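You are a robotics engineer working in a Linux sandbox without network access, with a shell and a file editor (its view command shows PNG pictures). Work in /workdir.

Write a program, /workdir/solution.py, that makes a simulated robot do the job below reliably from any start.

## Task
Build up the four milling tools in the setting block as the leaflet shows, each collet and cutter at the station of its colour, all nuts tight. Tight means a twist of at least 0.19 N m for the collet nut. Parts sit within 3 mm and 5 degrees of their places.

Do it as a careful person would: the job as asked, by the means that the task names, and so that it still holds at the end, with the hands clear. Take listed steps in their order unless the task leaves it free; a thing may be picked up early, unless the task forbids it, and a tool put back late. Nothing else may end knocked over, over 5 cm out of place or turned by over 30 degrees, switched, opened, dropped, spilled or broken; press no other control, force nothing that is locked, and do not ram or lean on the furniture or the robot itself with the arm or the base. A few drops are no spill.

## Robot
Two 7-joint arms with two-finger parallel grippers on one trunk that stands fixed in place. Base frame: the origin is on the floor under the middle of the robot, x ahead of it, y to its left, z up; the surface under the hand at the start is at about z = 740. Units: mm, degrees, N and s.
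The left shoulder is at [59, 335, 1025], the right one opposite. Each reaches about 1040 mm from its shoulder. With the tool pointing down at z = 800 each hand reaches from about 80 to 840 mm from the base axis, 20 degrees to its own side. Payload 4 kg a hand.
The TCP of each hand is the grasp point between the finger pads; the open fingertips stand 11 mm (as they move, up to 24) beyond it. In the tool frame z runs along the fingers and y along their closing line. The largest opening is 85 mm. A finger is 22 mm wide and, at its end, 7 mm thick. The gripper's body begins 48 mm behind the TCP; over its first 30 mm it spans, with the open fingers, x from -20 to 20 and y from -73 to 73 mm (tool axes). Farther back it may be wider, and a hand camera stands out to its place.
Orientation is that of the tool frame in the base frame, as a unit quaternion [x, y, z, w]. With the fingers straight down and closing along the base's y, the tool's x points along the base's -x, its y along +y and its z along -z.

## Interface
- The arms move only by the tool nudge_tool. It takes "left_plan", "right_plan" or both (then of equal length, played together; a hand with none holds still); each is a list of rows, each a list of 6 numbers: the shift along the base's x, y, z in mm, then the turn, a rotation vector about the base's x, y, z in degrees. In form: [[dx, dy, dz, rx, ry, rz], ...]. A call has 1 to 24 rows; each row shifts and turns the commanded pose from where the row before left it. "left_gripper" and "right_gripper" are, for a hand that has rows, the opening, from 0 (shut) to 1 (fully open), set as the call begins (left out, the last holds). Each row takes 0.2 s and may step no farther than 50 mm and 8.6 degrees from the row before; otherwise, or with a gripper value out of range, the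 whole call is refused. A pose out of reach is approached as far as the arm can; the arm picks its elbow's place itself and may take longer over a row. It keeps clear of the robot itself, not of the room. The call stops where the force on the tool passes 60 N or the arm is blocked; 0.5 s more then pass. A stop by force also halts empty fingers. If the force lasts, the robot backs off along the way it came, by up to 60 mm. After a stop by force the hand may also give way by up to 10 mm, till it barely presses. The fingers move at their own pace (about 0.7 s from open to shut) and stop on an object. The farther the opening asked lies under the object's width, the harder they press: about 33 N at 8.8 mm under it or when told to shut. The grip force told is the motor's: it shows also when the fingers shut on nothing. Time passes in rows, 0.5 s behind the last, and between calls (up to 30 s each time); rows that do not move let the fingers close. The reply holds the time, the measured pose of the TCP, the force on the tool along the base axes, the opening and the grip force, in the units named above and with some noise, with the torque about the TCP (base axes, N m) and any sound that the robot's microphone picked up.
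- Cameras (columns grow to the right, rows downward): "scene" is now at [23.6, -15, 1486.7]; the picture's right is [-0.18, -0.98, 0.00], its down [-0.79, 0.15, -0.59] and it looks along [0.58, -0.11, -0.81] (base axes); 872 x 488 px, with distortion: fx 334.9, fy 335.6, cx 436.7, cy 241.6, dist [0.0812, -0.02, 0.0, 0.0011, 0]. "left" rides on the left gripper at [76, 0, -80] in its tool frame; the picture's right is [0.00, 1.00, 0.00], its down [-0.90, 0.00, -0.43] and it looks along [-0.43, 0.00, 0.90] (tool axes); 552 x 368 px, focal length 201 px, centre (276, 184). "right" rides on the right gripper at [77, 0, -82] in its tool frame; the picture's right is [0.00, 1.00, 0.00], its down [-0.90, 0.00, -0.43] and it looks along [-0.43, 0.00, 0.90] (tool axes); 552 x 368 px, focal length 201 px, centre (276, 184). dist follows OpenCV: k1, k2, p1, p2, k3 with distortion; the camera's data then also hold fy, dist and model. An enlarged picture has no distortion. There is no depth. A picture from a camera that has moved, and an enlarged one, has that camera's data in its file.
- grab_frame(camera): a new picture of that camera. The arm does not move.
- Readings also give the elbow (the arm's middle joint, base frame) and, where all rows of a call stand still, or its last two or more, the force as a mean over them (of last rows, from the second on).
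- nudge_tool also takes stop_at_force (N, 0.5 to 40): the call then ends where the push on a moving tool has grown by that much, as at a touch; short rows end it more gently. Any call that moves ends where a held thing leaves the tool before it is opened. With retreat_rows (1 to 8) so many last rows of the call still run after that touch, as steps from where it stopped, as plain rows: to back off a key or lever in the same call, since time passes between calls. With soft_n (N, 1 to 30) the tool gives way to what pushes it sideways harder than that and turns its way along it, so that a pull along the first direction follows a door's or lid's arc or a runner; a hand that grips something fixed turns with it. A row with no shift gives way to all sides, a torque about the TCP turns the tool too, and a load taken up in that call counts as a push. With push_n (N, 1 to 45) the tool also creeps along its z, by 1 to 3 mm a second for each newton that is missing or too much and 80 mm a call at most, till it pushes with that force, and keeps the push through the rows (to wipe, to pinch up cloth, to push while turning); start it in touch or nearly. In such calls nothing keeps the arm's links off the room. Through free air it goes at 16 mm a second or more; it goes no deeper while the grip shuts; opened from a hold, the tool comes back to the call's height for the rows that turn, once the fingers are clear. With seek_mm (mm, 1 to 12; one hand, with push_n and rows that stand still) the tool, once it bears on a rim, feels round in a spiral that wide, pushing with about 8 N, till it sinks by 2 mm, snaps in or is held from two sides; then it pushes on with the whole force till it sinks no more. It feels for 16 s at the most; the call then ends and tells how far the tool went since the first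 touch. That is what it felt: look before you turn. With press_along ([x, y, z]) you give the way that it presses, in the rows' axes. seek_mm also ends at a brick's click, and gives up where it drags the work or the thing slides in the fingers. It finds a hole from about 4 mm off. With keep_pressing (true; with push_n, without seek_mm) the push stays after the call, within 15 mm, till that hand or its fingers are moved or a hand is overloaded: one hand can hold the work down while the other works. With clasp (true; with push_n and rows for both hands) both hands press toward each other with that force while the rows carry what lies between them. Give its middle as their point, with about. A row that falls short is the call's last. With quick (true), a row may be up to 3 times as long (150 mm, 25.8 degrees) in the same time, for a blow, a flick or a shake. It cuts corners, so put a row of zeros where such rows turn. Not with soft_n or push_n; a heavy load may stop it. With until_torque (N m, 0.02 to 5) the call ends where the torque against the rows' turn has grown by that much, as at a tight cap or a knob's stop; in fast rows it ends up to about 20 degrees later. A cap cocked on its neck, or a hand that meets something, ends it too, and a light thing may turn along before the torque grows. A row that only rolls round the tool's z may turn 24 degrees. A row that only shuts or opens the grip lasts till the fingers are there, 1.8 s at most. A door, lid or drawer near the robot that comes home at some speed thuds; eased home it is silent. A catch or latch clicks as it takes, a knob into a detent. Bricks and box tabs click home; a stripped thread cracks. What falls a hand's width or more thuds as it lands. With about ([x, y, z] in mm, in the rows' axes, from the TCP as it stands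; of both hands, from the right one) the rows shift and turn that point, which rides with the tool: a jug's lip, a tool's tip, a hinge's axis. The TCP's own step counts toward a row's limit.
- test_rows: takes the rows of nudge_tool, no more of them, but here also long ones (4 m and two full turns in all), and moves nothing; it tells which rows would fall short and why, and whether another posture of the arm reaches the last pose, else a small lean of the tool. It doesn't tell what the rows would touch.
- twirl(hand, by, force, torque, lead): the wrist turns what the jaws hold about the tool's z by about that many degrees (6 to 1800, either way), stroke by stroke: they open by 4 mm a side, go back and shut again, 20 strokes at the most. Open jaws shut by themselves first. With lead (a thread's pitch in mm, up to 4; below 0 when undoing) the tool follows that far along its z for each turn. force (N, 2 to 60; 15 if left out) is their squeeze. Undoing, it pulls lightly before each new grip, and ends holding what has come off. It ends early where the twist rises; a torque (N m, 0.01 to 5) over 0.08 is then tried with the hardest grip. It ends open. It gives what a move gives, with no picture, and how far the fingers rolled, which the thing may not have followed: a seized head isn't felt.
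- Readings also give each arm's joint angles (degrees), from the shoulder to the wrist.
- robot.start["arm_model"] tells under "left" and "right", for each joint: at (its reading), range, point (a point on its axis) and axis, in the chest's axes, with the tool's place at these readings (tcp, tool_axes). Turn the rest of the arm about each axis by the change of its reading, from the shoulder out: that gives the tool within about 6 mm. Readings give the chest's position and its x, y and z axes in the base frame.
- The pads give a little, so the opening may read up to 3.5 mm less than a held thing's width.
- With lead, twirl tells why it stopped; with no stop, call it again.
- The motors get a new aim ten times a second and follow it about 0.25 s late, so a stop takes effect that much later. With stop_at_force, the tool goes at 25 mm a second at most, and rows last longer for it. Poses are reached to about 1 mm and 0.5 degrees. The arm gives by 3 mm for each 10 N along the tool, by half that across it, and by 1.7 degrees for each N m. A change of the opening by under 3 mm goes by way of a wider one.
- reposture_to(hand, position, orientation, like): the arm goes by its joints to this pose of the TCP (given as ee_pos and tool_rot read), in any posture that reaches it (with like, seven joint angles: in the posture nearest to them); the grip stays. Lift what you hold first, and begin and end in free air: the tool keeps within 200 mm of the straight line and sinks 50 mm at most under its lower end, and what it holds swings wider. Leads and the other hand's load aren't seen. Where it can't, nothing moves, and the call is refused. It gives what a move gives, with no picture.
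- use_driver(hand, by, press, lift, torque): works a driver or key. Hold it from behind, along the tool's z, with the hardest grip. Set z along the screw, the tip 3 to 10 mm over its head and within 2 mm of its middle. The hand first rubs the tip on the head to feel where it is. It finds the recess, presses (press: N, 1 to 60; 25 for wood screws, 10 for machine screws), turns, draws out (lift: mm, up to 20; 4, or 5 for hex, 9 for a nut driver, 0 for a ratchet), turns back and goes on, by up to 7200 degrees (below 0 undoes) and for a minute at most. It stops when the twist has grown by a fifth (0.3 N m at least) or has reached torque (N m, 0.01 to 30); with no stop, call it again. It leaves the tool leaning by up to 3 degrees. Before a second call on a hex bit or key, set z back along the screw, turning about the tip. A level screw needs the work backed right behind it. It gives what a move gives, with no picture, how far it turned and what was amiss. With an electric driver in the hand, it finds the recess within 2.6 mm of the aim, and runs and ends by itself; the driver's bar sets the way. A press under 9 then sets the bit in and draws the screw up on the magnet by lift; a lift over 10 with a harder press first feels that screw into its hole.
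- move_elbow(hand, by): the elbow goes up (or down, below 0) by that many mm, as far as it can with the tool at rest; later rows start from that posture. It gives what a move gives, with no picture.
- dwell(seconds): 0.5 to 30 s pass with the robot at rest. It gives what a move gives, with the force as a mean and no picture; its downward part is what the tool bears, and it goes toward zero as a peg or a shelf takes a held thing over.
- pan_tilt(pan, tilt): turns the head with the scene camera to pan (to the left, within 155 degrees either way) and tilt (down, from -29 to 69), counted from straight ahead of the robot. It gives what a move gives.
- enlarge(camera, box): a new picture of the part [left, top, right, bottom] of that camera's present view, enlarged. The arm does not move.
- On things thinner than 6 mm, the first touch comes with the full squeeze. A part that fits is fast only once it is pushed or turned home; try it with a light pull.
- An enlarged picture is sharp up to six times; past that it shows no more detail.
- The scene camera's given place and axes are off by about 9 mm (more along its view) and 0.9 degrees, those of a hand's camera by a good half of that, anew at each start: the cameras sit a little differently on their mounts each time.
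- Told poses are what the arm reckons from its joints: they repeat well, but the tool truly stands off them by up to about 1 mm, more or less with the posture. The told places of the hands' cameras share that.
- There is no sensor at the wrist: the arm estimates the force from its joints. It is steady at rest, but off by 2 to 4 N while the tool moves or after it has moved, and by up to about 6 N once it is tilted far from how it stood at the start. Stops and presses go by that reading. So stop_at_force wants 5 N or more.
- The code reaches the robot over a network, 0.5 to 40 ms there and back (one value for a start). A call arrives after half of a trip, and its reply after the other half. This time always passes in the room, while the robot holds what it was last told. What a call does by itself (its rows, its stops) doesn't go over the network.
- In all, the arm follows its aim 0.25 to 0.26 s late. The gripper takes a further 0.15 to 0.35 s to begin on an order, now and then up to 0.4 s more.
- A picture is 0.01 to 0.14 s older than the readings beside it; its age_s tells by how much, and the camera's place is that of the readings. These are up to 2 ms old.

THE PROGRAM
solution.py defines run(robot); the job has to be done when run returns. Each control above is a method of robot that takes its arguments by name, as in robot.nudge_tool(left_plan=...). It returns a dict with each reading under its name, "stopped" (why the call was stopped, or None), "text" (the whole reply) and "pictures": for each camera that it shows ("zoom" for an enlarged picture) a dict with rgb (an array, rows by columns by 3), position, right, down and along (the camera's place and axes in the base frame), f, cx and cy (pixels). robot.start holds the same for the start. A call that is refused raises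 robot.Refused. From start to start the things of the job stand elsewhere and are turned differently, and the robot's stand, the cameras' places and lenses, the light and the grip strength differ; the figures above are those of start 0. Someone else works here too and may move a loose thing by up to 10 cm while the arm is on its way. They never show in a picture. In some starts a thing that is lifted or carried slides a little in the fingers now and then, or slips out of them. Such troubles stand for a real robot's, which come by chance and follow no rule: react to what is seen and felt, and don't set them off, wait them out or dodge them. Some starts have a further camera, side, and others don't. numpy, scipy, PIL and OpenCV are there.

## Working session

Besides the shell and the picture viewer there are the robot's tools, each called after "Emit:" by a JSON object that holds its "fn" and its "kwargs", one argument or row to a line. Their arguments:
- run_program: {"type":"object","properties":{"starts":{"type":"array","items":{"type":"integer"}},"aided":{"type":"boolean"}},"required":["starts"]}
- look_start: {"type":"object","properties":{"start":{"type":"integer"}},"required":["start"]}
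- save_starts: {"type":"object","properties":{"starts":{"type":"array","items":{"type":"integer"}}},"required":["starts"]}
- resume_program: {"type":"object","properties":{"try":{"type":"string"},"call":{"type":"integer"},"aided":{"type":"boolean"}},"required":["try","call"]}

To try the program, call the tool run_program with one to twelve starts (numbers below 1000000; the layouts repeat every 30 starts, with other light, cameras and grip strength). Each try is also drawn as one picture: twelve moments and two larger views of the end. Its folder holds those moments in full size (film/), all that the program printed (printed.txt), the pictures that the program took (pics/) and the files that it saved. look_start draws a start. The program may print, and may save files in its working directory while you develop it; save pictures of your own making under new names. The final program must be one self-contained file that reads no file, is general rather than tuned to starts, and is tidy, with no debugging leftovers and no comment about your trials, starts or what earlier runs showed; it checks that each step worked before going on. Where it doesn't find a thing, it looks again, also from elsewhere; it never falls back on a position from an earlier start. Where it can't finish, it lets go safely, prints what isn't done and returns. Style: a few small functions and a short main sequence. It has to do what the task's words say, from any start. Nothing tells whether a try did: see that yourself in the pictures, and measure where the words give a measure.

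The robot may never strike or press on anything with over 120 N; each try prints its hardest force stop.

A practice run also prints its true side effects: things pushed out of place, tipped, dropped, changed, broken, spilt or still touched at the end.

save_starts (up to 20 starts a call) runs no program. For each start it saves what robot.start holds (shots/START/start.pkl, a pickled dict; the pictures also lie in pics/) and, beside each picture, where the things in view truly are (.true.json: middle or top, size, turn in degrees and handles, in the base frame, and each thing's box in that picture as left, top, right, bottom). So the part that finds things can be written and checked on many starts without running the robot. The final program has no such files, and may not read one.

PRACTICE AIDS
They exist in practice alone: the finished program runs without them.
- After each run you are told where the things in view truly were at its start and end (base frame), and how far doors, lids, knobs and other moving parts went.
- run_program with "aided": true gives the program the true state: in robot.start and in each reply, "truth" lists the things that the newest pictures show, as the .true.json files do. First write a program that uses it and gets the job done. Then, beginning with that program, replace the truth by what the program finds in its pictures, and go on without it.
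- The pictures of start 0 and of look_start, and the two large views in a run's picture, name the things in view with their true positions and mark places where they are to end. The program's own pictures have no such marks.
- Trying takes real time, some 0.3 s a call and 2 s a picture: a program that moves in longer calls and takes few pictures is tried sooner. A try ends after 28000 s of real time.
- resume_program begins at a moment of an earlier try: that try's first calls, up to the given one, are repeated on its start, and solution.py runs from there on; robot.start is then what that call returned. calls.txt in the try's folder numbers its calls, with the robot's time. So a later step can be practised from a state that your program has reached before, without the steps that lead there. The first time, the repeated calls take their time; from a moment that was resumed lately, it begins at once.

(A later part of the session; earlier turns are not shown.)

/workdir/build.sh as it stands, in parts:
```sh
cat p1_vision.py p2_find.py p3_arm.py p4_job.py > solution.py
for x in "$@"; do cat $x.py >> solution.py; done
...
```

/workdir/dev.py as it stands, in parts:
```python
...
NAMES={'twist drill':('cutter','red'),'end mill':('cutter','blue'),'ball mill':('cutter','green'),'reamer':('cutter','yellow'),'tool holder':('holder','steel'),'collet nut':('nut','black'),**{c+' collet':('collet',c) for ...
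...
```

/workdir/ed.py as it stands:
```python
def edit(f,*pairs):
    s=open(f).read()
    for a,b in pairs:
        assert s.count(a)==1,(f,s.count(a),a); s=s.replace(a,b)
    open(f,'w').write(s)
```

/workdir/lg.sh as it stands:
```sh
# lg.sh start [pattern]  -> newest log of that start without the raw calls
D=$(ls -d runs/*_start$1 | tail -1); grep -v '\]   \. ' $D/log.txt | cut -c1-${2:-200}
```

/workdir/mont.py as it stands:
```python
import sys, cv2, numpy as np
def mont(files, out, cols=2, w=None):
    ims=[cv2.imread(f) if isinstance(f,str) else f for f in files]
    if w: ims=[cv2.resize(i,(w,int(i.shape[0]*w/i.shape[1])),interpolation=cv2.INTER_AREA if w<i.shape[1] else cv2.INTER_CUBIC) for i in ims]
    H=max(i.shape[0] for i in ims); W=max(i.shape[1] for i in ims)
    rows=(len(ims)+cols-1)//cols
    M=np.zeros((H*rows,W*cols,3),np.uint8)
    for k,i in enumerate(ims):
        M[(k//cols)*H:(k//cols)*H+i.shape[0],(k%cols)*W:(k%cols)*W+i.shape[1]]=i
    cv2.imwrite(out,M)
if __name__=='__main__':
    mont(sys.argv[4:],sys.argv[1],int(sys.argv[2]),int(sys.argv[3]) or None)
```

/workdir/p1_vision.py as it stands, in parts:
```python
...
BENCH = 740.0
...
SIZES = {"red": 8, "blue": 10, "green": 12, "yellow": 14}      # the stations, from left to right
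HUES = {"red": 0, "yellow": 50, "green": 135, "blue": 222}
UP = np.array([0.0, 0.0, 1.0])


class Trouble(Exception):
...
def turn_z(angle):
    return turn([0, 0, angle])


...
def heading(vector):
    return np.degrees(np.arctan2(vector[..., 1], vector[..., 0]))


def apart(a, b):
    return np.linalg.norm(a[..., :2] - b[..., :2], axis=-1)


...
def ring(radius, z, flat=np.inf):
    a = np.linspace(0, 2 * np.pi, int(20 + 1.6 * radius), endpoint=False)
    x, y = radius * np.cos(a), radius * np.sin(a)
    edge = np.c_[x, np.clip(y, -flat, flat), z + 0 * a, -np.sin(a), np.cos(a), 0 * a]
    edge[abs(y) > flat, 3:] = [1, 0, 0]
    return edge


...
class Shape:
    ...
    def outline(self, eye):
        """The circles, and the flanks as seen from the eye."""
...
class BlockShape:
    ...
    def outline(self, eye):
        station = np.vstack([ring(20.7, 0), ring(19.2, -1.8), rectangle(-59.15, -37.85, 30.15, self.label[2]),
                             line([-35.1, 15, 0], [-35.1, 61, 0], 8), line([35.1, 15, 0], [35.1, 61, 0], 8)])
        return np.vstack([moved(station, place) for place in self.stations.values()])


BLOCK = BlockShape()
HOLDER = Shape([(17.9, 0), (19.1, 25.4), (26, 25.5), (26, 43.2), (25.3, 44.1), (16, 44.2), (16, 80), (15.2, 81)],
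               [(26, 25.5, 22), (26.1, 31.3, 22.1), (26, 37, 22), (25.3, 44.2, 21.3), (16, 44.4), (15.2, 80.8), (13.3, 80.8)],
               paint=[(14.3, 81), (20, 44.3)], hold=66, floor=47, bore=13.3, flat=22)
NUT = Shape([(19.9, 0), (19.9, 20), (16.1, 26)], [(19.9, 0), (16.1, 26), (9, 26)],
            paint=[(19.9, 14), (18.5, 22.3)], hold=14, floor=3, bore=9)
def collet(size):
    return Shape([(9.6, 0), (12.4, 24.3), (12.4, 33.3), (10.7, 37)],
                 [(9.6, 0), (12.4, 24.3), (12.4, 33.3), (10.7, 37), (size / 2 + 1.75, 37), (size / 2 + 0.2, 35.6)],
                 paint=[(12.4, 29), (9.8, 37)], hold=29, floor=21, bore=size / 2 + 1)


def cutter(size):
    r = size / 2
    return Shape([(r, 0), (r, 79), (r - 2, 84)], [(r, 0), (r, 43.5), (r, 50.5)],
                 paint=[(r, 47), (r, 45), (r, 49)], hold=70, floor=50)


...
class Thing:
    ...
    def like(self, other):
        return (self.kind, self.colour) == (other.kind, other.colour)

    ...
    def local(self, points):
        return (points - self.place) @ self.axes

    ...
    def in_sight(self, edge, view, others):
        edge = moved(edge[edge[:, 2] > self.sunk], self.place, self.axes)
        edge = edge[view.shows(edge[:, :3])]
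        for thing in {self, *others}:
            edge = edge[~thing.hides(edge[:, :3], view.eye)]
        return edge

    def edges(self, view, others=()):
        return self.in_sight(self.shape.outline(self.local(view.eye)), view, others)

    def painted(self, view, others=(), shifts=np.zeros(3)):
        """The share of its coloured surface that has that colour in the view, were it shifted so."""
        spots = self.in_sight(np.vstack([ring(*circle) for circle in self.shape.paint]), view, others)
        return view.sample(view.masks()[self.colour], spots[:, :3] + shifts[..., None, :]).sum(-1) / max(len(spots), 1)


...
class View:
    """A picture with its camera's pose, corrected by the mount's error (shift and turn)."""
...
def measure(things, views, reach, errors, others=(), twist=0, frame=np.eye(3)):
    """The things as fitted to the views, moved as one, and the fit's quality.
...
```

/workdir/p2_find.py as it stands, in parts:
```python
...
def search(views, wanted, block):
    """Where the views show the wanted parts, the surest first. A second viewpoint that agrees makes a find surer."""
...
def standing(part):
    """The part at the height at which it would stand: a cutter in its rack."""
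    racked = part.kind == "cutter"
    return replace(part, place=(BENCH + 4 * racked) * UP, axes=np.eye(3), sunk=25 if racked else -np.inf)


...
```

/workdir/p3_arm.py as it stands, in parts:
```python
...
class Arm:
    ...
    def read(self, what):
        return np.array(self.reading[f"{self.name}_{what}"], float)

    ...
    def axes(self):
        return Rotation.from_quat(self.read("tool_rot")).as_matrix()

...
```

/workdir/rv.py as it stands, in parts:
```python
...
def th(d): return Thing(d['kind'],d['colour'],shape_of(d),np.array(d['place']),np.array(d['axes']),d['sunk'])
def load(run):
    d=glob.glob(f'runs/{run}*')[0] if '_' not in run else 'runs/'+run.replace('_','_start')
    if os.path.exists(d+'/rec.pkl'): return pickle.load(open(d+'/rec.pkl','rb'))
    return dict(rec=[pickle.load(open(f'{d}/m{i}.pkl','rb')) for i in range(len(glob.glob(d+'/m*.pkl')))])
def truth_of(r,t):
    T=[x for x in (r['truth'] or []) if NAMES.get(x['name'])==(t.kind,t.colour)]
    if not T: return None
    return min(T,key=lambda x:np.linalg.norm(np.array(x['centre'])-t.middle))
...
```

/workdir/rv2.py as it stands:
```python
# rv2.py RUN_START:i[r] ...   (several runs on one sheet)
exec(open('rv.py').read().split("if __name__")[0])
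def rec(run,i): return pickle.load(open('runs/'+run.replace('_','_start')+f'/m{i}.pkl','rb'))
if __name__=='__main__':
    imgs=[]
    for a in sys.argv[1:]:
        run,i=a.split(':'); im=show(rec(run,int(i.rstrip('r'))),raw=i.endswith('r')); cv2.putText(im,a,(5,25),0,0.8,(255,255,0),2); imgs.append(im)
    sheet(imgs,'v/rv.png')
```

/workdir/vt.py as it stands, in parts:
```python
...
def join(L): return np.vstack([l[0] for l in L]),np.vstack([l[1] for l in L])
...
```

```bash
cd /workdir && bash lg.sh 10 170 | sed -n 1,200p | grep -v "^.* S " | cut -c1-170 | head -130
```

```text
[4 9] MOUNT [-1.52, 1.93, 7.55, 0.25, 0.1, -0.11] 0.84
[8 18] MOUNT [6.16, -3.72, -18.47, 0.03, 0.18, 0.44] 0.82
[76 46] BLOCK [ 630.9 -200.3  779. ] 0.15629120902704596
[78 74] PLAN holder steel left [661.9 255.6 814.4 -20.   16. ] [629.5 -84.  827.9 -62.8  16. ] seat
[80 79]  M 0 sight holder q 0.72 p 0.79 moved [-0.4  0.   1. ] at [663.9 254.7 740.5] err [-0.1 -0.3  1. ] tilt 0.0/0 yaw 0.6
[85 90]  M 1 check_load holder q 0.53 p 0.67 moved [ 0.2 -0.7  0. ] at [631.3 -86.5 812. ] err [0.3 0.  0.5] tilt 0.7/0 yaw 0.4
[86 90]  M 2 check_station block q 0.76 p 0.00 moved [-0.5 -0.9  0.5] at [ 630.5 -201.2  779.5] 
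[93 99]  gap 1.1
[96 102]  M 3 seated holder q 0.82 p 1.00 moved [ 0.6 -0.5  0.3] at [631.  -87.7 753.3] err [ 0.8 -1.4  0.8] tilt 0.5/0 yaw 0.1
[96 102] DONE holder red
[97 102] PLAN holder steel left [852.7  78.3 813.5 -20.   32. ] [ 627.3 -159.5  826.8  -49.5   32. ] seat
[99 107]  M 4 sight holder q 0.78 p 0.83 moved [-1.6  1.5  1. ] at [855.6  78.  740.7] err [0.6 0.  1.2] tilt 0.0/0 yaw -1.1
[104 118]  M 5 check_load holder q 0.51 p 0.67 moved [  1.8  -1.8 -19.5] at [ 632.7 -165.4  791.5] err [  1.2  -1.6 -18. ] tilt 1.5/2 yaw 4.5
[105 118]  M 6 check_station block q 0.62 p 0.00 moved [ 0.3 -0.   0.2] at [ 630.7 -201.2  779.2] 
[109 123]  gap -1.6
[112 126]  M 7 seated holder q 0.84 p 0.97 moved [-0.2 -0.1  0.6] at [ 630.6 -163.3  753.6] err [ 0.4 -1.   1.1] tilt 0.4/0 yaw 0.1
[112 126] DONE holder blue
[115 135] PLAN holder steel right [ 440.6 -153.4  814.8   80.     0. ] [ 630.7 -239.2  828.2  -14.1    0. ] seat
[117 139]  M 8 sight holder q 0.68 p 0.97 moved [-1.3  0.7  0.9] at [ 439.3 -152.7  740.4] err [-0.7  0.3  0.9] tilt 0.0/0 yaw 0.5
[122 149]  M 9 check_load holder q 0.63 p 0.57 moved [ 0.2 -0.1 -0.3] at [ 630.8 -238.   810.6] err [0.1 0.1 0.1] tilt 1.0/0 yaw 0.0
[123 149]  M 10 check_station block q 0.45 p 0.00 moved [ 0.2  0.7 -0.1] at [ 630.9 -200.5  778.9] 
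[130 160]  gap 0.5
[133 163]  M 11 seated holder q 0.63 p 0.78 moved [-0.5 -0.3  0. ] at [ 630.5 -238.8  753. ] err [0.3 0.3 0.5] tilt 0.3/0 yaw 0.6
[133 163] DONE holder green
[134 163] PLAN holder steel right [ 763.6 -297.2  814.   -10.    16. ] [ 629.2 -316.3  827.9   46.3   16. ] seat
[136 167]  M 12 sight holder q 0.66 p 0.72 moved [-0.7 -1.7  0.9] at [ 765.3 -299.3  740. ] err [ 0.3 -0.3  0.5] tilt 0.0/0 yaw 0.7
[141 178]  M 13 check_load holder q 0.59 p 0.60 moved [-0.1  0.3  1. ] at [ 631.5 -314.9  811.8] err [-0.1 -0.1  1.3] tilt 1.0/0 yaw -0.5
[142 178]  M 14 check_station block q 0.49 p 0.00 moved [-0.3  0.9  0.2] at [ 630.7 -199.5  779.2] 
[149 187]  gap 1.3
[152 191]  M 15 seated holder q 0.69 p 0.91 moved [-0.   0.2  0.1] at [ 630.5 -313.4  753.1] err [0.2 0.5 0.6] tilt 0.4/0 yaw -0.4
[152 191] DONE holder yellow
[153 191] PLAN collet red right [ 401.9 -423.9  783.8   40.     0. ] [630.5 -87.2 854.4  40.    0. ] seat
[155 196]  M 16 sight collet q 0.72 p 0.96 moved [-1.8  1.2 -0.4] at [ 400.1 -422.7  739. ] err [-0.9  0.3 -0.5] tilt 0.0/0
[160 204]  M 17 check_load collet q 0.63 p 0.91 moved [-0.2  0.2  0.7] at [630.2 -87.7 866.6] err [-0.7  0.3  0.1] tilt 0.5/0
[161 204]  M 18 check_station holder q 0.65 p 0.96 moved [0.2 1.4 0.2] at [630.6 -85.8 753.2] err [0.6 0.2 0.7] tilt 0.0/0 yaw 0.1
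[168 213]  gap 4.2
[171 215]  M 19 seated collet q 0.84 p 0.96 moved [ 0.  -0.3 -0.1] at [630.7 -86.1 809.9] err [-0.3 -0.1  0.4] tilt 0.1/0
[171 215] DONE collet red
[172 215] PLAN collet blue right [ 497.  -395.9  783.9   40.     0. ] [ 630.7 -163.2  854.4   40.     0. ] seat
[174 220]  M 20 sight collet q 0.72 p 0.93 moved [-1.8  1.1 -0.3] at [ 495.3 -394.9  739.2] err [-0.7  0.1 -0.3] tilt 0.0/0
[179 228]  M 21 check_load collet q 0.60 p 0.94 moved [-0.4  0.3  0.7] at [ 629.9 -163.   867. ] err [-0.1 -0.  -0.5] tilt 0.2/0
[180 228]  M 22 check_station holder q 0.67 p 0.91 moved [-0.3  1.4  0.2] at [ 630.4 -161.8  753.2] err [0.4 0.2 0.7] tilt 0.0/0 yaw 0.1
[184 235]  gap 3.5
[187 237]  M 23 seated collet q 0.82 p 0.96 moved [0.2 0.2 0. ] at [ 630.6 -161.6  810. ] err [0.6 0.4 0.5] tilt 0.2/0
[187 237] DONE collet blue
[188 237] PLAN collet green right [ 489.1 -597.8  784.1   10.     0. ] [ 630.9 -238.5  854.4   10.     0. ] seat
[190 242]  M 24 sight collet q 0.75 p 0.53 moved [-0.6  0.6 -0.1] at [ 488.5 -597.2  739.7] err [ 0.5 -0.2  0.2] tilt 0.0/0
[195 251]  M 25 check_load collet q 0.58 p 0.37 moved [-0.6  0.2  0.4] at [ 630.6 -238.   866.5] err [-0.4  0.2  0. ] tilt 0.4/0
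[196 251]  M 26 check_station holder q 0.79 p 0.99 moved [-0.4 -0.   0.3] at [ 630.5 -238.5  753.3] err [0.5 0.5 0.8] tilt 0.0/0 yaw 0.6
[199 257]  gap 3.9
[202 259]  M 27 seated collet q 0.76 p 0.65 moved [ 0.3 -0.  -0. ] at [ 630.8 -238.5  810. ] err [0.8 0.5 0.5] tilt 0.1/0
[202 259] DONE collet green
[203 259] PLAN collet yellow right [ 419.7 -364.1  783.7   20.     0. ] [ 630.5 -313.5  854.4   20.     0. ] seat
[205 263]  M 28 sight collet q 0.73 p 0.96 moved [-1.4  0.9  0.1] at [ 418.3 -363.2  739.4] err [-0.7 -0.2 -0.1] tilt 0.0/0
[211 272]  M 29 check_load collet q 0.59 p 0.77 moved [0.4 0.4 0.6] at [ 631.1 -312.9  865.9] err [ 0.1 -0.   0.4] tilt 0.4/0
[212 272]  M 30 check_station holder q 0.66 p 0.94 moved [ 0.  -0.   0.3] at [ 630.6 -313.6  753.3] err [0.6 0.4 0.8] tilt 0.0/0 yaw -0.4
[215 278]  gap 3.9
[218 280]  M 31 seated collet q 0.83 p 0.96 moved [ 0.4 -0.6  0.4] at [ 630.9 -314.2  810.4] err [ 0.8 -0.2  0.9] tilt 0.4/0
[218 280] DONE collet yellow
[219 280] PLAN cutter red right [ 739.1 -504.3  822.8    0.    16. ] [628.  -85.8 881.    0.   16. ] seat
[221 283]  M 32 sight cutter q 0.52 p 0.67 moved [-2.   1.3  0. ] at [ 739.7 -503.   743.8] err [ 0.7 -0.  -0.2] tilt 0.0/0
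[226 294]  M 33 check_load cutter q 0.35 p 0.69 moved [-0.2  0.7  0.3] at [629.7 -84.  879.3] err [-0.1  0.2  0.3] tilt 0.3/0
[226 294]  M 34 check_load cutter q 0.41 p 0.11 moved [  2.3   1.4 -24.8] at [623.1 -83.2 855.1] err [ -2.6   0.5 -24.1] tilt 5.9/0
[226 294]  M 35 check_load cutter q 0.22 p 0.09 moved [ 0.7 -1.  -0.9] at [639.6 -85.6 878.4] err [ 3.5 -0.6 -1.1] tilt 8.5/0
[226 294]  M 36 check_load cutter q 0.22 p 0.73 moved [ -0.7   1.1 -15.8] at [611.3 -83.5 866.3] err [ -5.9   0.4 -14.7] tilt 17.7/0
[226 294]  M 37 check_load cutter q 0.05 p 0.54 moved [-0.4  0.1 15.6] at [647.4 -84.5 896.5] err [ 6.5 -0.2 16. ] tilt 15.1/0
[226 294]  M 38 check_load cutter q 0.12 p 0.00 moved [0.3 2.  1.9] at [603.8 -82.6 887.3] err [-9.1  0.8  4.7] tilt 24.0/0
[226 294]  M 39 check_load cutter q -0.03 p 0.31 moved [ 0.8  0.  15.6] at [657.3 -84.6 899.3] err [10.  -0.4 16.6] tilt 24.4/0
[226 294]  M 40 check_load cutter q 0.13 p 0.00 moved [ -0.3  -0.1 -13.7] at [595.4 -84.6 876.2] err [-11.9  -0.2  -9.5] tilt 32.7/0
[226 294]  M 41 check_load cutter q -0.18 p 0.56 moved [-0.4 -0.1 20.5] at [664.2 -84.8 908.2] err [12.5 -0.4 23.1] tilt 31.2/0
[227 294]  M 42 check_station collet q 0.82 p 0.98 moved [ 0.4 -0.4 -0.3] at [631.  -86.2 809.7] err [ 0.  -0.2  0.2] tilt 0.0/0
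[230 299]  gap 20.6
[232 300]  M 43 check_load cutter q 0.50 p 0.15 moved [  1.1   0.4 -25.3] at [632.6 -86.6 853.2] err [  1.3   0.7 -49.8] tilt 1.0/6
[233 300]  M 44 check_station collet q 0.86 p 0.98 moved [ 0.1 -0.3 -0.1] at [631.1 -86.4 809.9] err [ 0.1 -0.4  0.4] tilt 0.0/0
[237 307]  gap -1.6
[240 309]  M 45 seated cutter q 0.36 p 0.00 moved [ 1.2  0.1 -2.1] at [632.3 -86.4 799.9] err [ 10.1  -2.4 -41.1] tilt 0.2/13
[240 309] DONE cutter red
[241 309] PLAN cutter blue right [ 752.1 -601.7  822.8  -20.    16. ] [ 627.8 -161.8  881.     0.    16. ] seat
[243 314]  M 46 sight cutter q 0.51 p 0.82 moved [-2.7  0.4  0.1] at [ 751.8 -602.2  743.8] err [-0.2 -0.2 -0.2] tilt 0.0/0
[248 325]  M 47 check_load cutter q 0.43 p 0.71 moved [-0.2 -0.1  0.6] at [ 630.5 -161.   880. ] err [ 0.3  0.1 -0. ] tilt 0.3/0
[249 325]  M 48 check_station collet q 0.80 p 0.98 moved [ 0.3 -0.4 -0.1] at [ 630.7 -162.2  809.9] err [ 0.7 -0.2  0.4] tilt 0.0/0
[256 335]  gap 0.2
[259 337]  M 49 seated cutter q 0.57 p 0.85 moved [0.5 0.6 1.9] at [ 631.2 -161.5  803.9] err [1.  0.5 1.9] tilt 0.2/0
[259 337] DONE cutter blue
[260 337] PLAN cutter green right [ 733.6 -455.3  823.2   10.     8. ] [ 629.2 -238.8  881.3   10.     8. ] seat
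[262 342]  M 50 sight cutter q 0.53 p 0.69 moved [-1.5  1.6  0.1] at [ 733.4 -453.5  743.9] err [ 0.4 -0.5 -0.1] tilt 0.0/0
[267 352]  M 51 check_load cutter q 0.51 p 0.58 moved [-0.3  0.8  0.3] at [ 630.2 -238.2  879.1] err [ 0.4 -0.   0.1] tilt 0.4/0
[268 352]  M 52 check_station collet q 0.74 p 0.86 moved [ 0.2  0.2 -0.5] at [ 630.7 -238.3  809.5] err [ 0.7  0.7 -0. ] tilt 0.0/0
[275 362]  gap 0.3
[278 364]  M 53 seated cutter q 0.34 p 0.60 moved [ 0.8 -0.1  0.4] at [ 631.6 -238.5  802.4] err [0.2 0.2 0.4] tilt 0.6/0
[278 364] DONE cutter green
[279 364] PLAN cutter yellow right [ 745.6 -552.7  822.9    0.    16. ] [ 628.  -313.6  881.     0.    16. ] seat
[281 368]  M 54 sight cutter q 0.66 p 0.73 moved [-2.5  0.3  0.1] at [ 745.7 -552.4  743.9] err [ 0.7 -0.4 -0.1] tilt 0.0/0
[286 378]  M 55 check_load cutter q 0.34 p 0.77 moved [-0.1 -0.2  1.1] at [ 630.2 -313.3  879.3] err [ 0.2 -0.1  0.3] tilt 0.2/0
[286 378]  M 56 check_load cutter q 0.46 p 0.69 moved [ 6.7  0.2 -5. ] at [ 627.9 -312.9  874.1] err [-1.6  0.2 -4.9] tilt 0.7/0
[286 378]  M 57 check_load cutter q 0.29 p 0.18 moved [ 0.6 -0.  -0.2] at [ 640.2 -313.   878.5] err [ 3.6 -0.2 -1. ] tilt 9.0/0
[286 378]  M 58 check_load cutter q 0.74 p 0.39 moved [ -0.4   0.1 -17. ] at [ 611.9 -313.1  864.2] err [ -6.    0.1 -16.6] tilt 16.8/0
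[286 378]  M 59 check_load cutter q 0.24 p 0.45 moved [-0.1 -0.  11.9] at [ 648.5 -313.   892.2] err [ 7.2 -0.1 11.6] tilt 15.7/0
[286 378]  M 60 check_load cutter q 0.06 p 0.00 moved [ 0.7  0.3 23.2] at [ 604.4 -312.9  907.8] err [-8.9  0.2 25.3] tilt 23.4/0
[286 378]  M 61 check_load cutter q 0.11 p 0.43 moved [ 0.1 -0.1 15.7] at [ 657.4 -313.   899. ] err [10.5 -0.1 16.5] tilt 23.7/0
[286 378]  M 62 check_load cutter q 0.34 p 0.00 moved [ -0.5   0.3 -16.2] at [ 595.1 -313.   872.8] err [-12.1   0.2 -12.9] tilt 32.9/0
[286 378]  M 63 check_load cutter q -0.06 p 0.40 moved [-0.9  0.1 18.7] at [ 664.6 -312.7  906.1] err [12.9 -0.  21.1] tilt 31.1/0
[287 378]  M 64 check_station collet q 0.68 p 0.82 moved [ 0.3 -0.3  0.2] at [ 630.8 -313.9  810.2] err [0.8 0.1 0.7] tilt 0.0/0
[290 384]  gap 27.7
[292 385]  M 65 check_load cutter q 0.73 p 0.60 moved [-0.3 -0.4 -0.8] at [ 629.5 -314.8  877.9] err [ -0.8   0.4 -18.1] tilt 1.0/17
[293 385]  M 66 check_station collet q 0.09 p 0.00 moved [ 2.2 -0.2 -0. ] at [ 633.  -314.1  810. ] err [ 3.  -0.1  0.5] tilt 0.0/0
[295 388]  M 67 check_load cutter q 0.82 p 0.53 moved [-0.4  0.3  1. ] at [ 746.1 -551.6  800.2] err [ -0.6   0.5 -16.8] tilt 0.4/18
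[299 396] X transfer the yellow station does not look as it should
[300 396] PLAN cutter yellow right [ 743.8 -553.7  823.    10.    16. ] [ 628.3 -314.3  881.    10.    16. ] seat
[302 399]  M 68 sight cutter q 0.43 p 0.00 moved [ 4.9  1.2 -0. ] at [ 751.2 -552.1  743.9] err [419.2 278.9 775.9] tilt 0.0/86
[302 399] X transfer the cutter is not where it was
[452 498] PLAN nut black right [415.6 170.8 765.1  60.    0. ] [631.1 -86.4 856.2  60.    0. ] seat
[454 508]  M 69 sight nut q 0.86 p 1.00 moved [-0.6 -1.5  0.7] at [415.  169.3 739.5] err [ 0.   0.3 -0.5] tilt 0.0/0
[459 518]  M 70 check_load nut q 0.74 p 1.00 moved [-0.2  0.2  0.4] at [631.  -86.4 897.9] err [-0.  -0.4 -0.1] tilt 0.3/0
[460 518]  M 71 check_station cutter q 0.31 p 0.51 moved [ 1.5 -4.6  0.1] at [632.6 -91.  802.1] err [ -2.4  13.  -36.9] tilt 0.0/17
[467 526]  gap 14.7
[469 528]  M 72 check_load nut q 0.74 p 0.97 moved [0.4 0.  1. ] at [ 635.2 -101.8  898.8] err [ 0.2 -1.  -0.2] tilt 0.8/2
[470 528]  M 73 check_station cutter q 0.60 p 0.00 moved [-2.7  5.7  0.4] at [629.9 -85.4 802.4] err [-96.1  46.6 100.4] tilt 0.0/90
[473 534]  gap -0.3
[476 536]  M 74 seated nut q 0.77 p 1.00 moved [ 0.3 -0.1  0.3] at [630.2 -85.5 830.3] err [0.2 0.5 0.3] tilt 0.0/0
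[476 536] DONE nut red
[477 536] PLAN nut black right [503.6  91.5 765.1  50.    0. ] [ 630.7 -162.2  855.7   50.     0. ] seat
[479 541]  M 75 sight nut q 0.86 p 0.98 moved [-1.7  0.7  0.2] at [501.8  92.2 739.5] err [-0.2  0.2 -0.5] tilt 0.0/0
[485 551]  M 76 check_load nut q 0.70 p 0.98 moved [-0.5 -0.6 -0.1] at [ 630.  -161.9  897.1] err [ 0.  -0.  -0.9] tilt 0.3/0
[486 551]  M 77 check_station cutter q 0.63 p 0.94 moved [-0.3  0.4 -0.1] at [ 630.4 -161.8  801.9] err [ 0.4  0.2 -0.1] tilt 0.0/0
[489 557]  gap -0.1
[492 560]  M 78 seated nut q 0.73 p 0.98 moved [-0.4  0.5  0.4] at [ 630.  -161.3  830.4] err [0.  0.7 0.4] tilt 0.2/0
[492 560] DONE nut blue
[493 560] PLAN nut black right [451.7  19.6 765.1  50.    0. ] [ 630.7 -238.3  855.7   50.     0. ] seat
[495 565]  M 79 sight nut q 0.87 p 1.00 moved [-1.6  0.7  0.4] at [450.1  20.3 739.7] err [ 0.1  0.3 -0.3] tilt 0.0/0
```

```bash
cd /workdir && cat > t10.py <<'E'
exec(open('rv.py').read().split("if __name__")[0])
out=[]
for d in sorted(glob.glob('runs/01[24]_start*')):
    fs=sorted(glob.glob(d+'/m*.pkl'),key=lambda f:int(f.split('/m')[-1][:-4])); prev=None
    for f in fs:
        r=pickle.load(open(f,'rb'))
        if r['who']=='check_load' and prev!='check_load':
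            t=th(r['things'][0]); T=truth_of(r,t)
            if T is not None:
                e=np.array(T['centre'])-t.middle
                out.append((f,t.kind,e,T.get('tilt'),np.degrees(np.arccos(np.clip(t.axes[2,2],-1,1)))))
                if np.linalg.norm(e)>2.5 or abs(out[-1][3]-out[-1][4])>2.5: print(f,t.kind,t.colour,e,T.get('tilt'),round(out[-1][4],1),'q',round(r['q'],2), 'frame yaw',heading(r['frame'][:,0]).round())
        prev=r['who']
print(len(out)); pickle.dump(out,open('loads.pkl','wb'))
E
python3 t10.py
```

```text
runs/012_start13/m33.pkl cutter red [-0.1  -0.09 -4.67] 1 0.3 q 0.53 frame yaw 40.0
runs/012_start13/m37.pkl cutter blue [ -8.9   -6.71 -17.55] 17 0.4 q -0.01 frame yaw 40.0
runs/012_start5/m24.pkl collet blue [2.2  1.13 3.67] 0 0.2 q 0.68 frame yaw 40.0
runs/012_start6/m29.pkl collet yellow [ 2.41 -0.28  3.36] 0 0.5 q 0.53 frame yaw 20.0
runs/014_start1/m17.pkl collet red [1.92 1.15 1.82] 0 0.3 q 0.63 frame yaw 30.0
runs/014_start1/m21.pkl collet blue [2.53 1.24 1.66] 0 0.5 q 0.54 frame yaw 30.0
runs/014_start10/m43.pkl cutter red [-0.35 -0.69 24.47] 6 0.5 q 0.5 frame yaw -0.0
runs/014_start10/m65.pkl cutter yellow [ 0.92 -0.71 17.24] 17 0.3 q 0.73 frame yaw -0.0
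runs/014_start10/m67.pkl cutter yellow [ 0.52 -0.32 17.78] 18 0.3 q 0.82 frame yaw -0.0
runs/014_start11/m21.pkl collet blue [1.22 0.23 2.43] 0 0.3 q 0.55 frame yaw 30.0
runs/014_start11/m25.pkl collet green [ 2.25 -0.26  3.55] 0 0.3 q 0.53 frame yaw 30.0
runs/014_start2/m17.pkl collet red [1.55 1.6  1.18] 0 0.2 q 0.52 frame yaw 20.0
runs/014_start2/m33.pkl collet yellow [1.9  0.2  2.16] 0 0.0 q 0.64 frame yaw 0.0
runs/014_start3/m29.pkl collet yellow [ 1.87 -0.25  2.57] 0 0.3 q 0.63 frame yaw -0.0
runs/014_start3/m43.pkl cutter red [ -6.07  -0.11 -14.05] 12 0.3 q 0.29 frame yaw -0.0
runs/014_start7/m30.pkl collet yellow [0.43 0.86 2.9 ] 1 0.7 q 0.67 frame yaw 60.0
runs/014_start7/m38.pkl cutter blue [ -0.34  -0.07 -14.43] 1 0.5 q 0.6 frame yaw -10.0
runs/014_start8/m30.pkl collet yellow [1.51 0.64 2.3 ] 1 0.7 q 0.64 frame yaw 30.0
runs/014_start8/m53.pkl nut black [-0.07  1.   -4.04] 90 90.4 q 0.47 frame yaw -180.0
runs/014_start9/m30.pkl collet yellow [1.55 0.5  2.03] 0 0.4 q 0.63 frame yaw 10.0
209
```

```bash
cd /workdir && grep -v '\]   \. ' runs/012_start13/log.txt | grep -n -A14 "PLAN cutter red" | cut -c1-170 | head -40; python3 rv2.py 012_13:33 012_13:37 014_7:38 014_10:33 014_10:55 014_10:5
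```

```text
70:[204 264] PLAN cutter red right [ 634.6 -416.9  823.2   40.     0. ] [580.5  13.8 881.4  40.    0. ] seat
71-[206 268]  M 32 sight cutter q 0.62 p 0.75 moved [-0.1  1.9  0.1] at [ 634.4 -415.   743.9] err [ 0.4 -0.  -0.1] tilt 0.0/0
72-[211 279]  M 33 check_load cutter q 0.53 p 0.78 moved [-0.9 -1.2 -4.2] at [580.4  12.8 855.5] err [-0.1 -0.5  0.5] tilt 1.3/1
73-[212 279]  M 34 check_station collet q 0.70 p 0.96 moved [-0.3 -0.1 -0.1] at [580.1  13.7 809.9] err [ 0.1 -1.3  0.4] tilt 0.0/0
74-[214 284]  gap 0.7
75-[217 286]  M 35 seated cutter q 0.46 p 0.98 moved [ 0.1 -0.5  0.8] at [580.3  13.2 802.8] err [0.2 0.1 0.8] tilt 0.1/0
76-[217 286] DONE cutter red
77-[218 286] PLAN cutter blue right [ 645.8 -515.8  823.2   40.     0. ] [580.8 -62.1 881.4  40.    0. ] seat
78-[220 292]  M 36 sight cutter q 0.62 p 0.81 moved [-0.3  1.3  0.1] at [ 645.5 -514.6  743.9] err [-0.5 -0.6 -0.1] tilt 0.0/0
79-[226 303]  M 37 check_load cutter q -0.01 p 0.18 moved [ 0.9  0.6 -0.3] at [581.6 -60.7 859.3] err [ 9.1  6.6 17.3] tilt 1.2/17
80-[230 313] X transfer the cutter has shifted in the fingers
81-[231 313] PLAN cutter blue right [ 645.3 -518.1  823.3   30.     0. ] [580.8 -62.1 881.4  30.    0. ] seat
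82-[233 316]  M 38 sight cutter q 0.11 p 0.42 moved [-7.2 -6.9 -0. ] at [ 638.1 -525.   743.8] err [ 1.1 -1.  12.8] tilt 0.0/90
83-[233 316] X transfer the cutter is not where it was
84-[245 321]  S cutter blue 1 0.34@632,-528 0.26@626,-281 0.07@631,-377
```

View /workdir/v/rv.png

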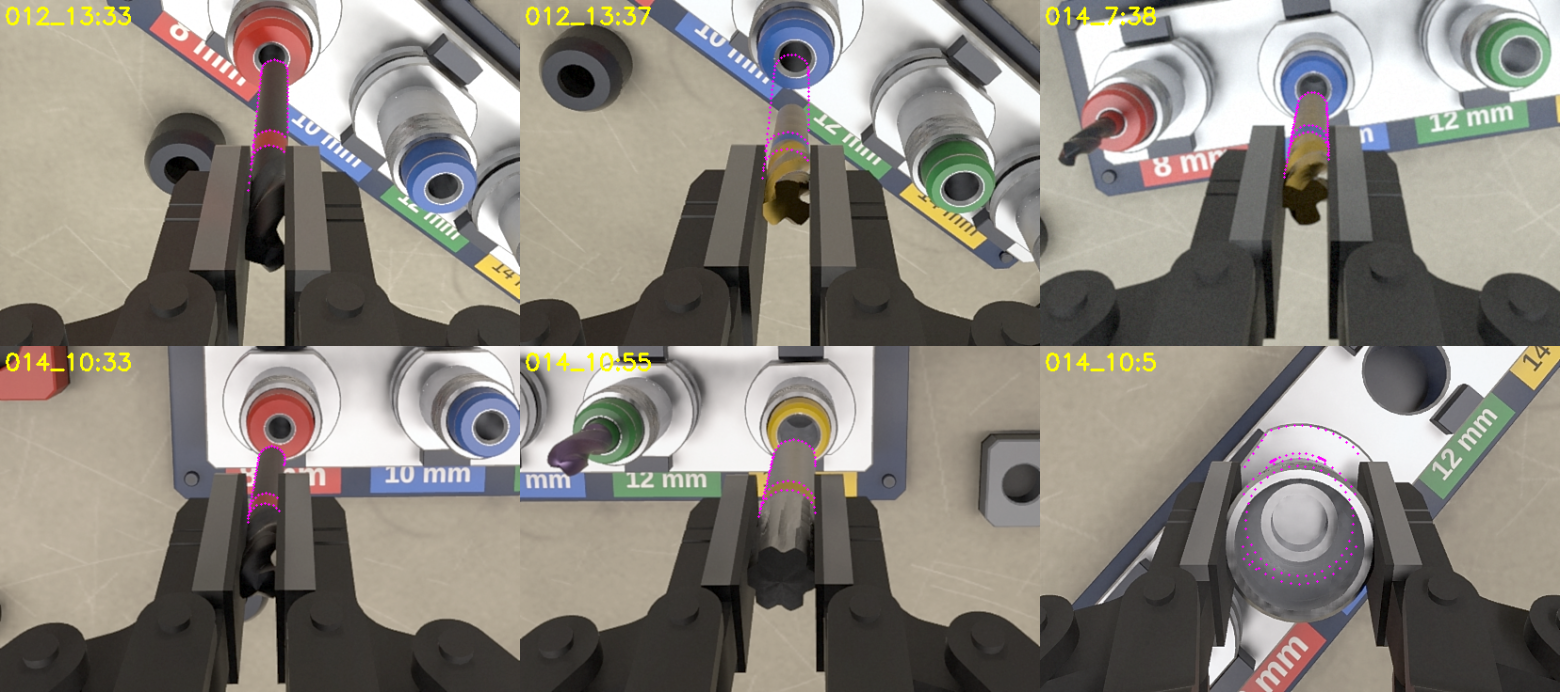

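```bash
cd /workdir && for d in runs/01[24]_start*; do n=$(grep -c "DONE" $d/log.txt); echo "$d done=$n $(grep -h 'X transfer' $d/log.txt | grep -i 'slipped\|missed' | awk '{printf "%s@%s ", $6 "-" $7, $2}')"; done; ls runs/014_start7 | grep -v pkl
```

```text
runs/012_start1 done=12 
runs/012_start13 done=14 
runs/012_start2 done=0 
runs/012_start3 done=0 
runs/012_start5 done=16 
runs/012_start6 done=16 
runs/012_start8 done=0 
runs/012_start9 done=2 
runs/014_start1 done=16 
runs/014_start10 done=14 
runs/014_start11 done=16 
runs/014_start2 done=16 
runs/014_start3 done=14 
runs/014_start4 done=16 
runs/014_start7 done=16 holder-slipped@128] 
runs/014_start8 done=16 cutter-slipped@474] nut-slipped@563] nut-slipped@603] 
runs/014_start9 done=14 holder-slipped@111] 
calls.txt
film
film.png
log.txt
pics
printed.txt
solution.py
```

```bash
cd /workdir && python3 rv2.py 014_3:63r 014_9:37r 014_10:32r 014_10:54r 014_8:29 014_3:28
```

```text
(no output)
```

View /workdir/v/rv.png

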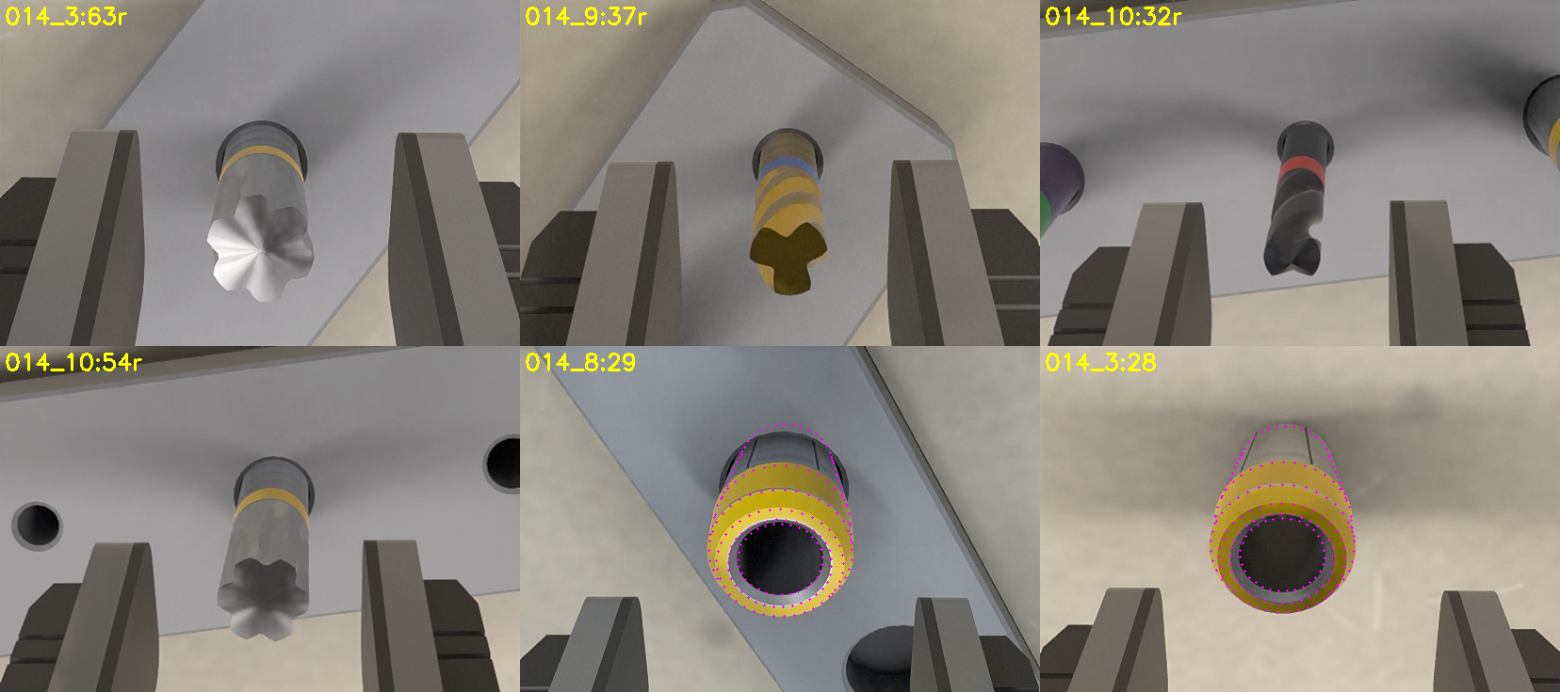

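```bash
cd /workdir && cat ed.py && python3 - <<'E'
from ed import edit
edit('p1_vision.py',
('''    def edges(self, view, others=()):
        return self.in_sight(self.shape.outline(self.local(view.eye)), view, others)
''','''    def edges(self, view, others=()):
        hole = [ring(self.shape.width / 2 + HOLE, self.sunk)] if self.sunk > 0 else []
        return self.in_sight(np.vstack([self.shape.outline(self.local(view.eye)), *hole]), view, others)
'''),
('edge[edge[:, 2] > self.sunk]','edge[edge[:, 2] >= self.sunk]'),
('UP = np.array([0.0, 0.0, 1.0])\n','UP = np.array([0.0, 0.0, 1.0])\nHOLE = 1.5\n'))
edit('p2_find.py',('sunk=25 if racked','sunk=24 if racked'))
E
cat > t11.py <<'E'
# racked cutter sights: hole ring radius
exec(open('rv.py').read().split("if __name__")[0])
R=[]
for d in sorted(glob.glob('runs/01[24]_start*')):
    for f in sorted(glob.glob(d+'/m*.pkl'),key=lambda f:int(f.split('/m')[-1][:-4])):
        r=pickle.load(open(f,'rb'))
        if r['who']=='sight' and r['things'][0]['kind']=='cutter' and r['things'][0]['sunk']>0:
            T=truth_of(r,th(r['things'][0]))
            if T and T['tilt']<3: R.append((f,r,T))
print(len(R))
for HOLE in map(float,sys.argv[1:]):
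    out=[]
    rng=np.random.default_rng(0)
    for f,r,T in R:
        v=View(*r['views'][0]); t=th(r['things'][0]); t.sunk=24; oth=[th(d) for d in r['others']]
        t.place=t.place+rng.normal(size=3)*[2,2,0]
        [o],q=measure([t],[v],r['reach'],r['errors'],oth,0,r['frame'])
        e=o.middle-T['centre']; out.append((np.hypot(*e[:2]),q,o.painted(v,oth)))
        if out[-1][0]>1.6 or q<.4 or out[-1][2]<.5: print('  ',f,t.colour,e,round(q,2),round(out[-1][2],2))
    out=np.array(out); print(HOLE,'median',np.median(out,0),'worst',out[:,0].max(),out[:,1:].min(0))
E
python3 t11.py 1.0 1.5 2.0
```

```text
def edit(f,*pairs):
    s=open(f).read()
    for a,b in pairs:
        assert s.count(a)==1,(f,s.count(a),a); s=s.replace(a,b)
    open(f,'w').write(s)
56
1.0 median [0.66 0.6  0.73] worst 1.517668997353758 [0.41 0.5 ]
   runs/012_start6/m39.pkl green [-0.38  1.48 -0.25] 0.61 0.48
1.5 median [0.69 0.65 0.73] worst 1.5241454103949579 [0.53 0.48]
2.0 median [0.69 0.64 0.71] worst 1.5290532173225848 [0.52 0.52]
```

```bash
cd /workdir && python3 - <<'E'
from ed import edit
edit('p1_vision.py',('HOLE = 1.5\n',''),('self.shape.width / 2 + HOLE','self.shape.width / 2 + 1.5'))
E
cat t8.py; ls runs/014_start{3,8,9}/s*.pkl | tr '\n' ' '; grep -h "seated" runs/01[24]_start*/log.txt | grep " M " | awk '{print $6, $8, $10}' | sort | awk '{k=$1; n[k]++; q[k]=q[k] " " $2; p[k]=p[k] " " $3} END {for (k in n) {m=split(q[k],a," "); split(p[k],b," "); printf "%s n=%d lowest:", k, m; for(i=1;i<=7;i++) printf " %s/%s", a[i], b[i]; print ""}}'; grep -h "seated cutter" runs/01[24]_start*/log.txt | awk '{print $10}' | sort | head -8 | tr '\n' ' '
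```

```text
import pickle,sys,time
exec(open('dev.py').read())
def load_survey(s,run='011'):
    d=f'runs/{run}_start{s}/'
    return [View(*a) for a in pickle.load(open(d+'wides.pkl','rb'))],[View(*a) for a in pickle.load(open(d+'tiles.pkl','rb'))],pickle.load(open(d+'truth.pkl','rb'))
if __name__=='__main__':
  for s in map(int,sys.argv[1:]):
    w,t,T=load_survey(s); t0=time.time()
    b=find_block(t); print(s,b.place,round(heading(b.axes[:,0]),1),[np.array(x['centre']) for x in T if 'block' in x['name']][:1])
    P=[Thing('holder','steel',HOLDER),Thing('nut','black',NUT)]+[Thing('collet',c,collet(d)) for c,d in SIZES.items()]+[Thing('cutter',c,cutter(d)) for c,d in SIZES.items()]
    o=search(t,[resting(p,False) for p in P],b); out=[]
    for p in P:
        tr=[x for x in T if NAMES.get(x['name'])==(p.kind,p.colour)]
        L=[(sc,min([apart(q.middle,np.array(x['centre'])) for x in tr],default=99)) for sc,q in o if q.like(p)]
        out.append(p.kind[:2]+p.colour[0]+' '+' '.join(f'{sc:.2f}/{d:.0f}' for sc,d in L if d<8)+f' ({max([sc for sc,d in L if d>=8],default=0):.2f})')
    print('  ',' | '.join(out), round(time.time()-t0),flush=True)
runs/014_start3/s298.pkl runs/014_start3/s366.pkl runs/014_start3/s434.pkl runs/014_start3/s451.pkl runs/014_start3/s519.pkl runs/014_start3/s588.pkl runs/014_start3/s76.pkl runs/014_start8/s336.pkl runs/014_start8/s404.pkl runs/014_start8/s425.pkl runs/014_start8/s493.pkl runs/014_start8/s529.pkl runs/014_start8/s551.pkl runs/014_start8/s586.pkl runs/014_start8/s76.pkl runs/014_start9/s111.pkl runs/014_start9/s266.pkl runs/014_start9/s334.pkl runs/014_start9/s349.pkl runs/014_start9/s417.pkl runs/014_start9/s485.pkl runs/014_start9/s76.pkl nut n=47 lowest: 0.61/0.94 0.63/1.00 0.63/1.00 0.63/1.00 0.64/0.90 0.64/1.00 0.66/1.00
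cutter n=47 lowest: 0.34/0.60 0.34/0.62 0.36/0.00 0.37/0.65 0.38/0.67 0.39/0.98 0.40/0.71
collet n=51 lowest: 0.68/0.93 0.71/0.91 0.72/0.91 0.73/0.71 0.74/0.81 0.74/0.96 0.75/0.91
holder n=53 lowest: 0.47/0.72 0.63/0.78 0.64/0.64 0.65/0.72 0.66/0.77 0.66/0.77 0.66/0.84
0.00 0.00 0.42 0.46 0.47 0.50 0.50 0.58 
```

```bash
cd /workdir && python3 - <<'E'
from ed import edit
edit('p2_find.py',('''    """The part at the height at which it would stand: a cutter in its rack."""
    racked = part.kind == "cutter"
    return replace(part, place=(BENCH + 4 * racked) * UP, axes=np.eye(3), sunk=24 if racked else -np.inf)
''','''    """The part at the height at which it would stand: a cutter in its rack, a collet in a rack or not."""
    foot = {"cutter": 4, "collet": 2}.get(part.kind, 0)
    return replace(part, place=(BENCH + foot) * UP, axes=np.eye(3), sunk=24 if part.kind == "cutter" else -np.inf)
'''))
E
cat > t12.py <<'E'
# t12.py kinds run_start:call ... -> search scores on recorded search views
exec(open('dev.py').read())
kinds=sys.argv[1].split(',')
for a in sys.argv[2:]:
    run,c=a.split(':'); d='runs/'+run.replace('_','_start')+'/'
    t=[View(*x) for x in pickle.load(open(d+f's{c}.pkl','rb'))]
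    T=[x for f in glob.glob(d+'t*.pkl') for x in pickle.load(open(f,'rb'))] if c=='76' else pickle.load(open(d+f't{c}.pkl','rb'))
    import re
    bl=[l for l in open(d+'log.txt') if 'BLOCK' in l][0]; n=[float(x) for x in re.findall(r'-?\d+\.?\d*(?:e-?\d+)?',bl.split('BLOCK')[1])]
    b=Thing('block','steel',BLOCK,np.array(n[:3]),turn_z(n[3]))
    P=[Thing('holder','steel',HOLDER),Thing('nut','black',NUT)]+[Thing('collet',c,collet(s)) for c,s in SIZES.items()]+[Thing('cutter',c,cutter(s)) for c,s in SIZES.items()]
    P=[p for p in P if p.kind in kinds]
    o=search(t,[[standing(p)] for p in P],b); out=[]
    for p in P:
        tr=[x for x in T if NAMES.get(x['name'])==(p.kind,p.colour)]
        L=[(sc,min([apart(q.middle,np.array(x['centre'])) for x in tr],default=99)) for sc,q in o if q.like(p)]
        out.append(p.kind[:2]+p.colour[0]+' '+' '.join(f'{sc:.2f}/{d:.0f}' for sc,d in L if d<8)+f' ({max([sc for sc,d in L if d>=8],default=0):.2f})')
    print(a,len(t),' | '.join(out),flush=True)
E
(python3 t12.py cutter 014_3:298 014_3:451 014_8:425 014_9:266 014_9:349 014_8:76 014_3:76 014_9:76 > a.txt &  python3 t12.py cutter,collet 014_1:76 014_2:76 014_4:76 014_7:76 014_10:76 014_11:76 > b.txt; wait); cat a.txt b.txt
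```

```text
014_3:298 8 cur  (0.08) | cub  (0.20) | cug  (0.00) | cuy 0.62/2 (0.04)
014_3:451 8 cur  (0.07) | cub  (0.18) | cug  (0.00) | cuy 0.63/2 (0.09)
014_8:425 8 cur  (0.00) | cub  (0.15) | cug  (0.00) | cuy  (0.04)
014_9:266 8 cur  (0.03) | cub 0.60/1 (0.11) | cug 0.52/1 (0.00) | cuy 0.43/1 (0.06)
014_9:349 8 cur  (0.07) | cub 0.58/2 (0.09) | cug 0.51/1 (0.00) | cuy 0.42/1 (0.12)
014_8:76 44 cur 0.85/3 (0.12) | cub 0.81/2 (0.27) | cug 0.85/3 (0.11) | cuy 0.61/2 (0.24)
014_3:76 44 cur 0.94/3 (0.14) | cub 0.94/4 (0.34) | cug 0.83/3 (0.14) | cuy 0.68/4 (0.32)
014_9:76 44 cur 0.95/3 (0.17) | cub 0.95/2 (0.36) | cug 0.86/3 (0.11) | cuy 0.73/2 (0.58)
014_1:76 44 cor 1.18/1 (0.28) | cob 1.23/1 (0.25) | cog 1.10/1 (0.00) | coy 1.14/1 (0.13) | cur 0.92/2 (0.15) | cub 0.87/1 (0.47) | cug 0.85/1 (0.41) | cuy 0.61/1 (0.40)
014_2:76 44 cor 0.78/1 (0.08) | cob 1.12/1 (0.18) | cog  (0.00) | coy 1.25/0 (0.00) | cur 0.82/2 (0.11) | cub 0.93/2 (0.14) | cug 0.82/3 (0.02) | cuy 0.70/1 (0.77)
014_4:76 44 cor 1.09/3 (0.12) | cob 1.04/1 (0.09) | cog 1.02/1 (0.00) | coy 1.26/2 (0.04) | cur 0.88/4 (0.09) | cub 1.01/1 (0.20) | cug 0.87/5 (0.63) | cuy 0.77/3 (0.27)
014_7:76 44 cor 1.20/2 (0.06) | cob 1.20/1 (0.19) | cog 1.01/2 (0.00) | coy 1.31/1 (0.06) | cur 0.82/2 (0.29) | cub 0.92/3 (0.38) | cug 0.80/2 (0.16) | cuy 0.65/2 (0.56)
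014_10:76 44 cor 1.12/2 (0.17) | cob 1.12/1 (0.09) | cog 0.98/2 (0.00) | coy 1.10/1 (0.08) | cur 0.84/3 (0.16) | cub 0.92/3 (0.19) | cug 0.90/3 (0.20) | cuy 0.68/3 (0.41)
014_11:76 44 cor 1.00/1 (0.25) | cob 1.02/2 (0.26) | cog 1.01/2 (0.10) | coy 1.29/2 (0.11) | cur 0.85/3 (0.14) | cub 0.79/2 (0.29) | cug 0.79/3 (0.32) | cuy 0.67/3 (0.65)
```

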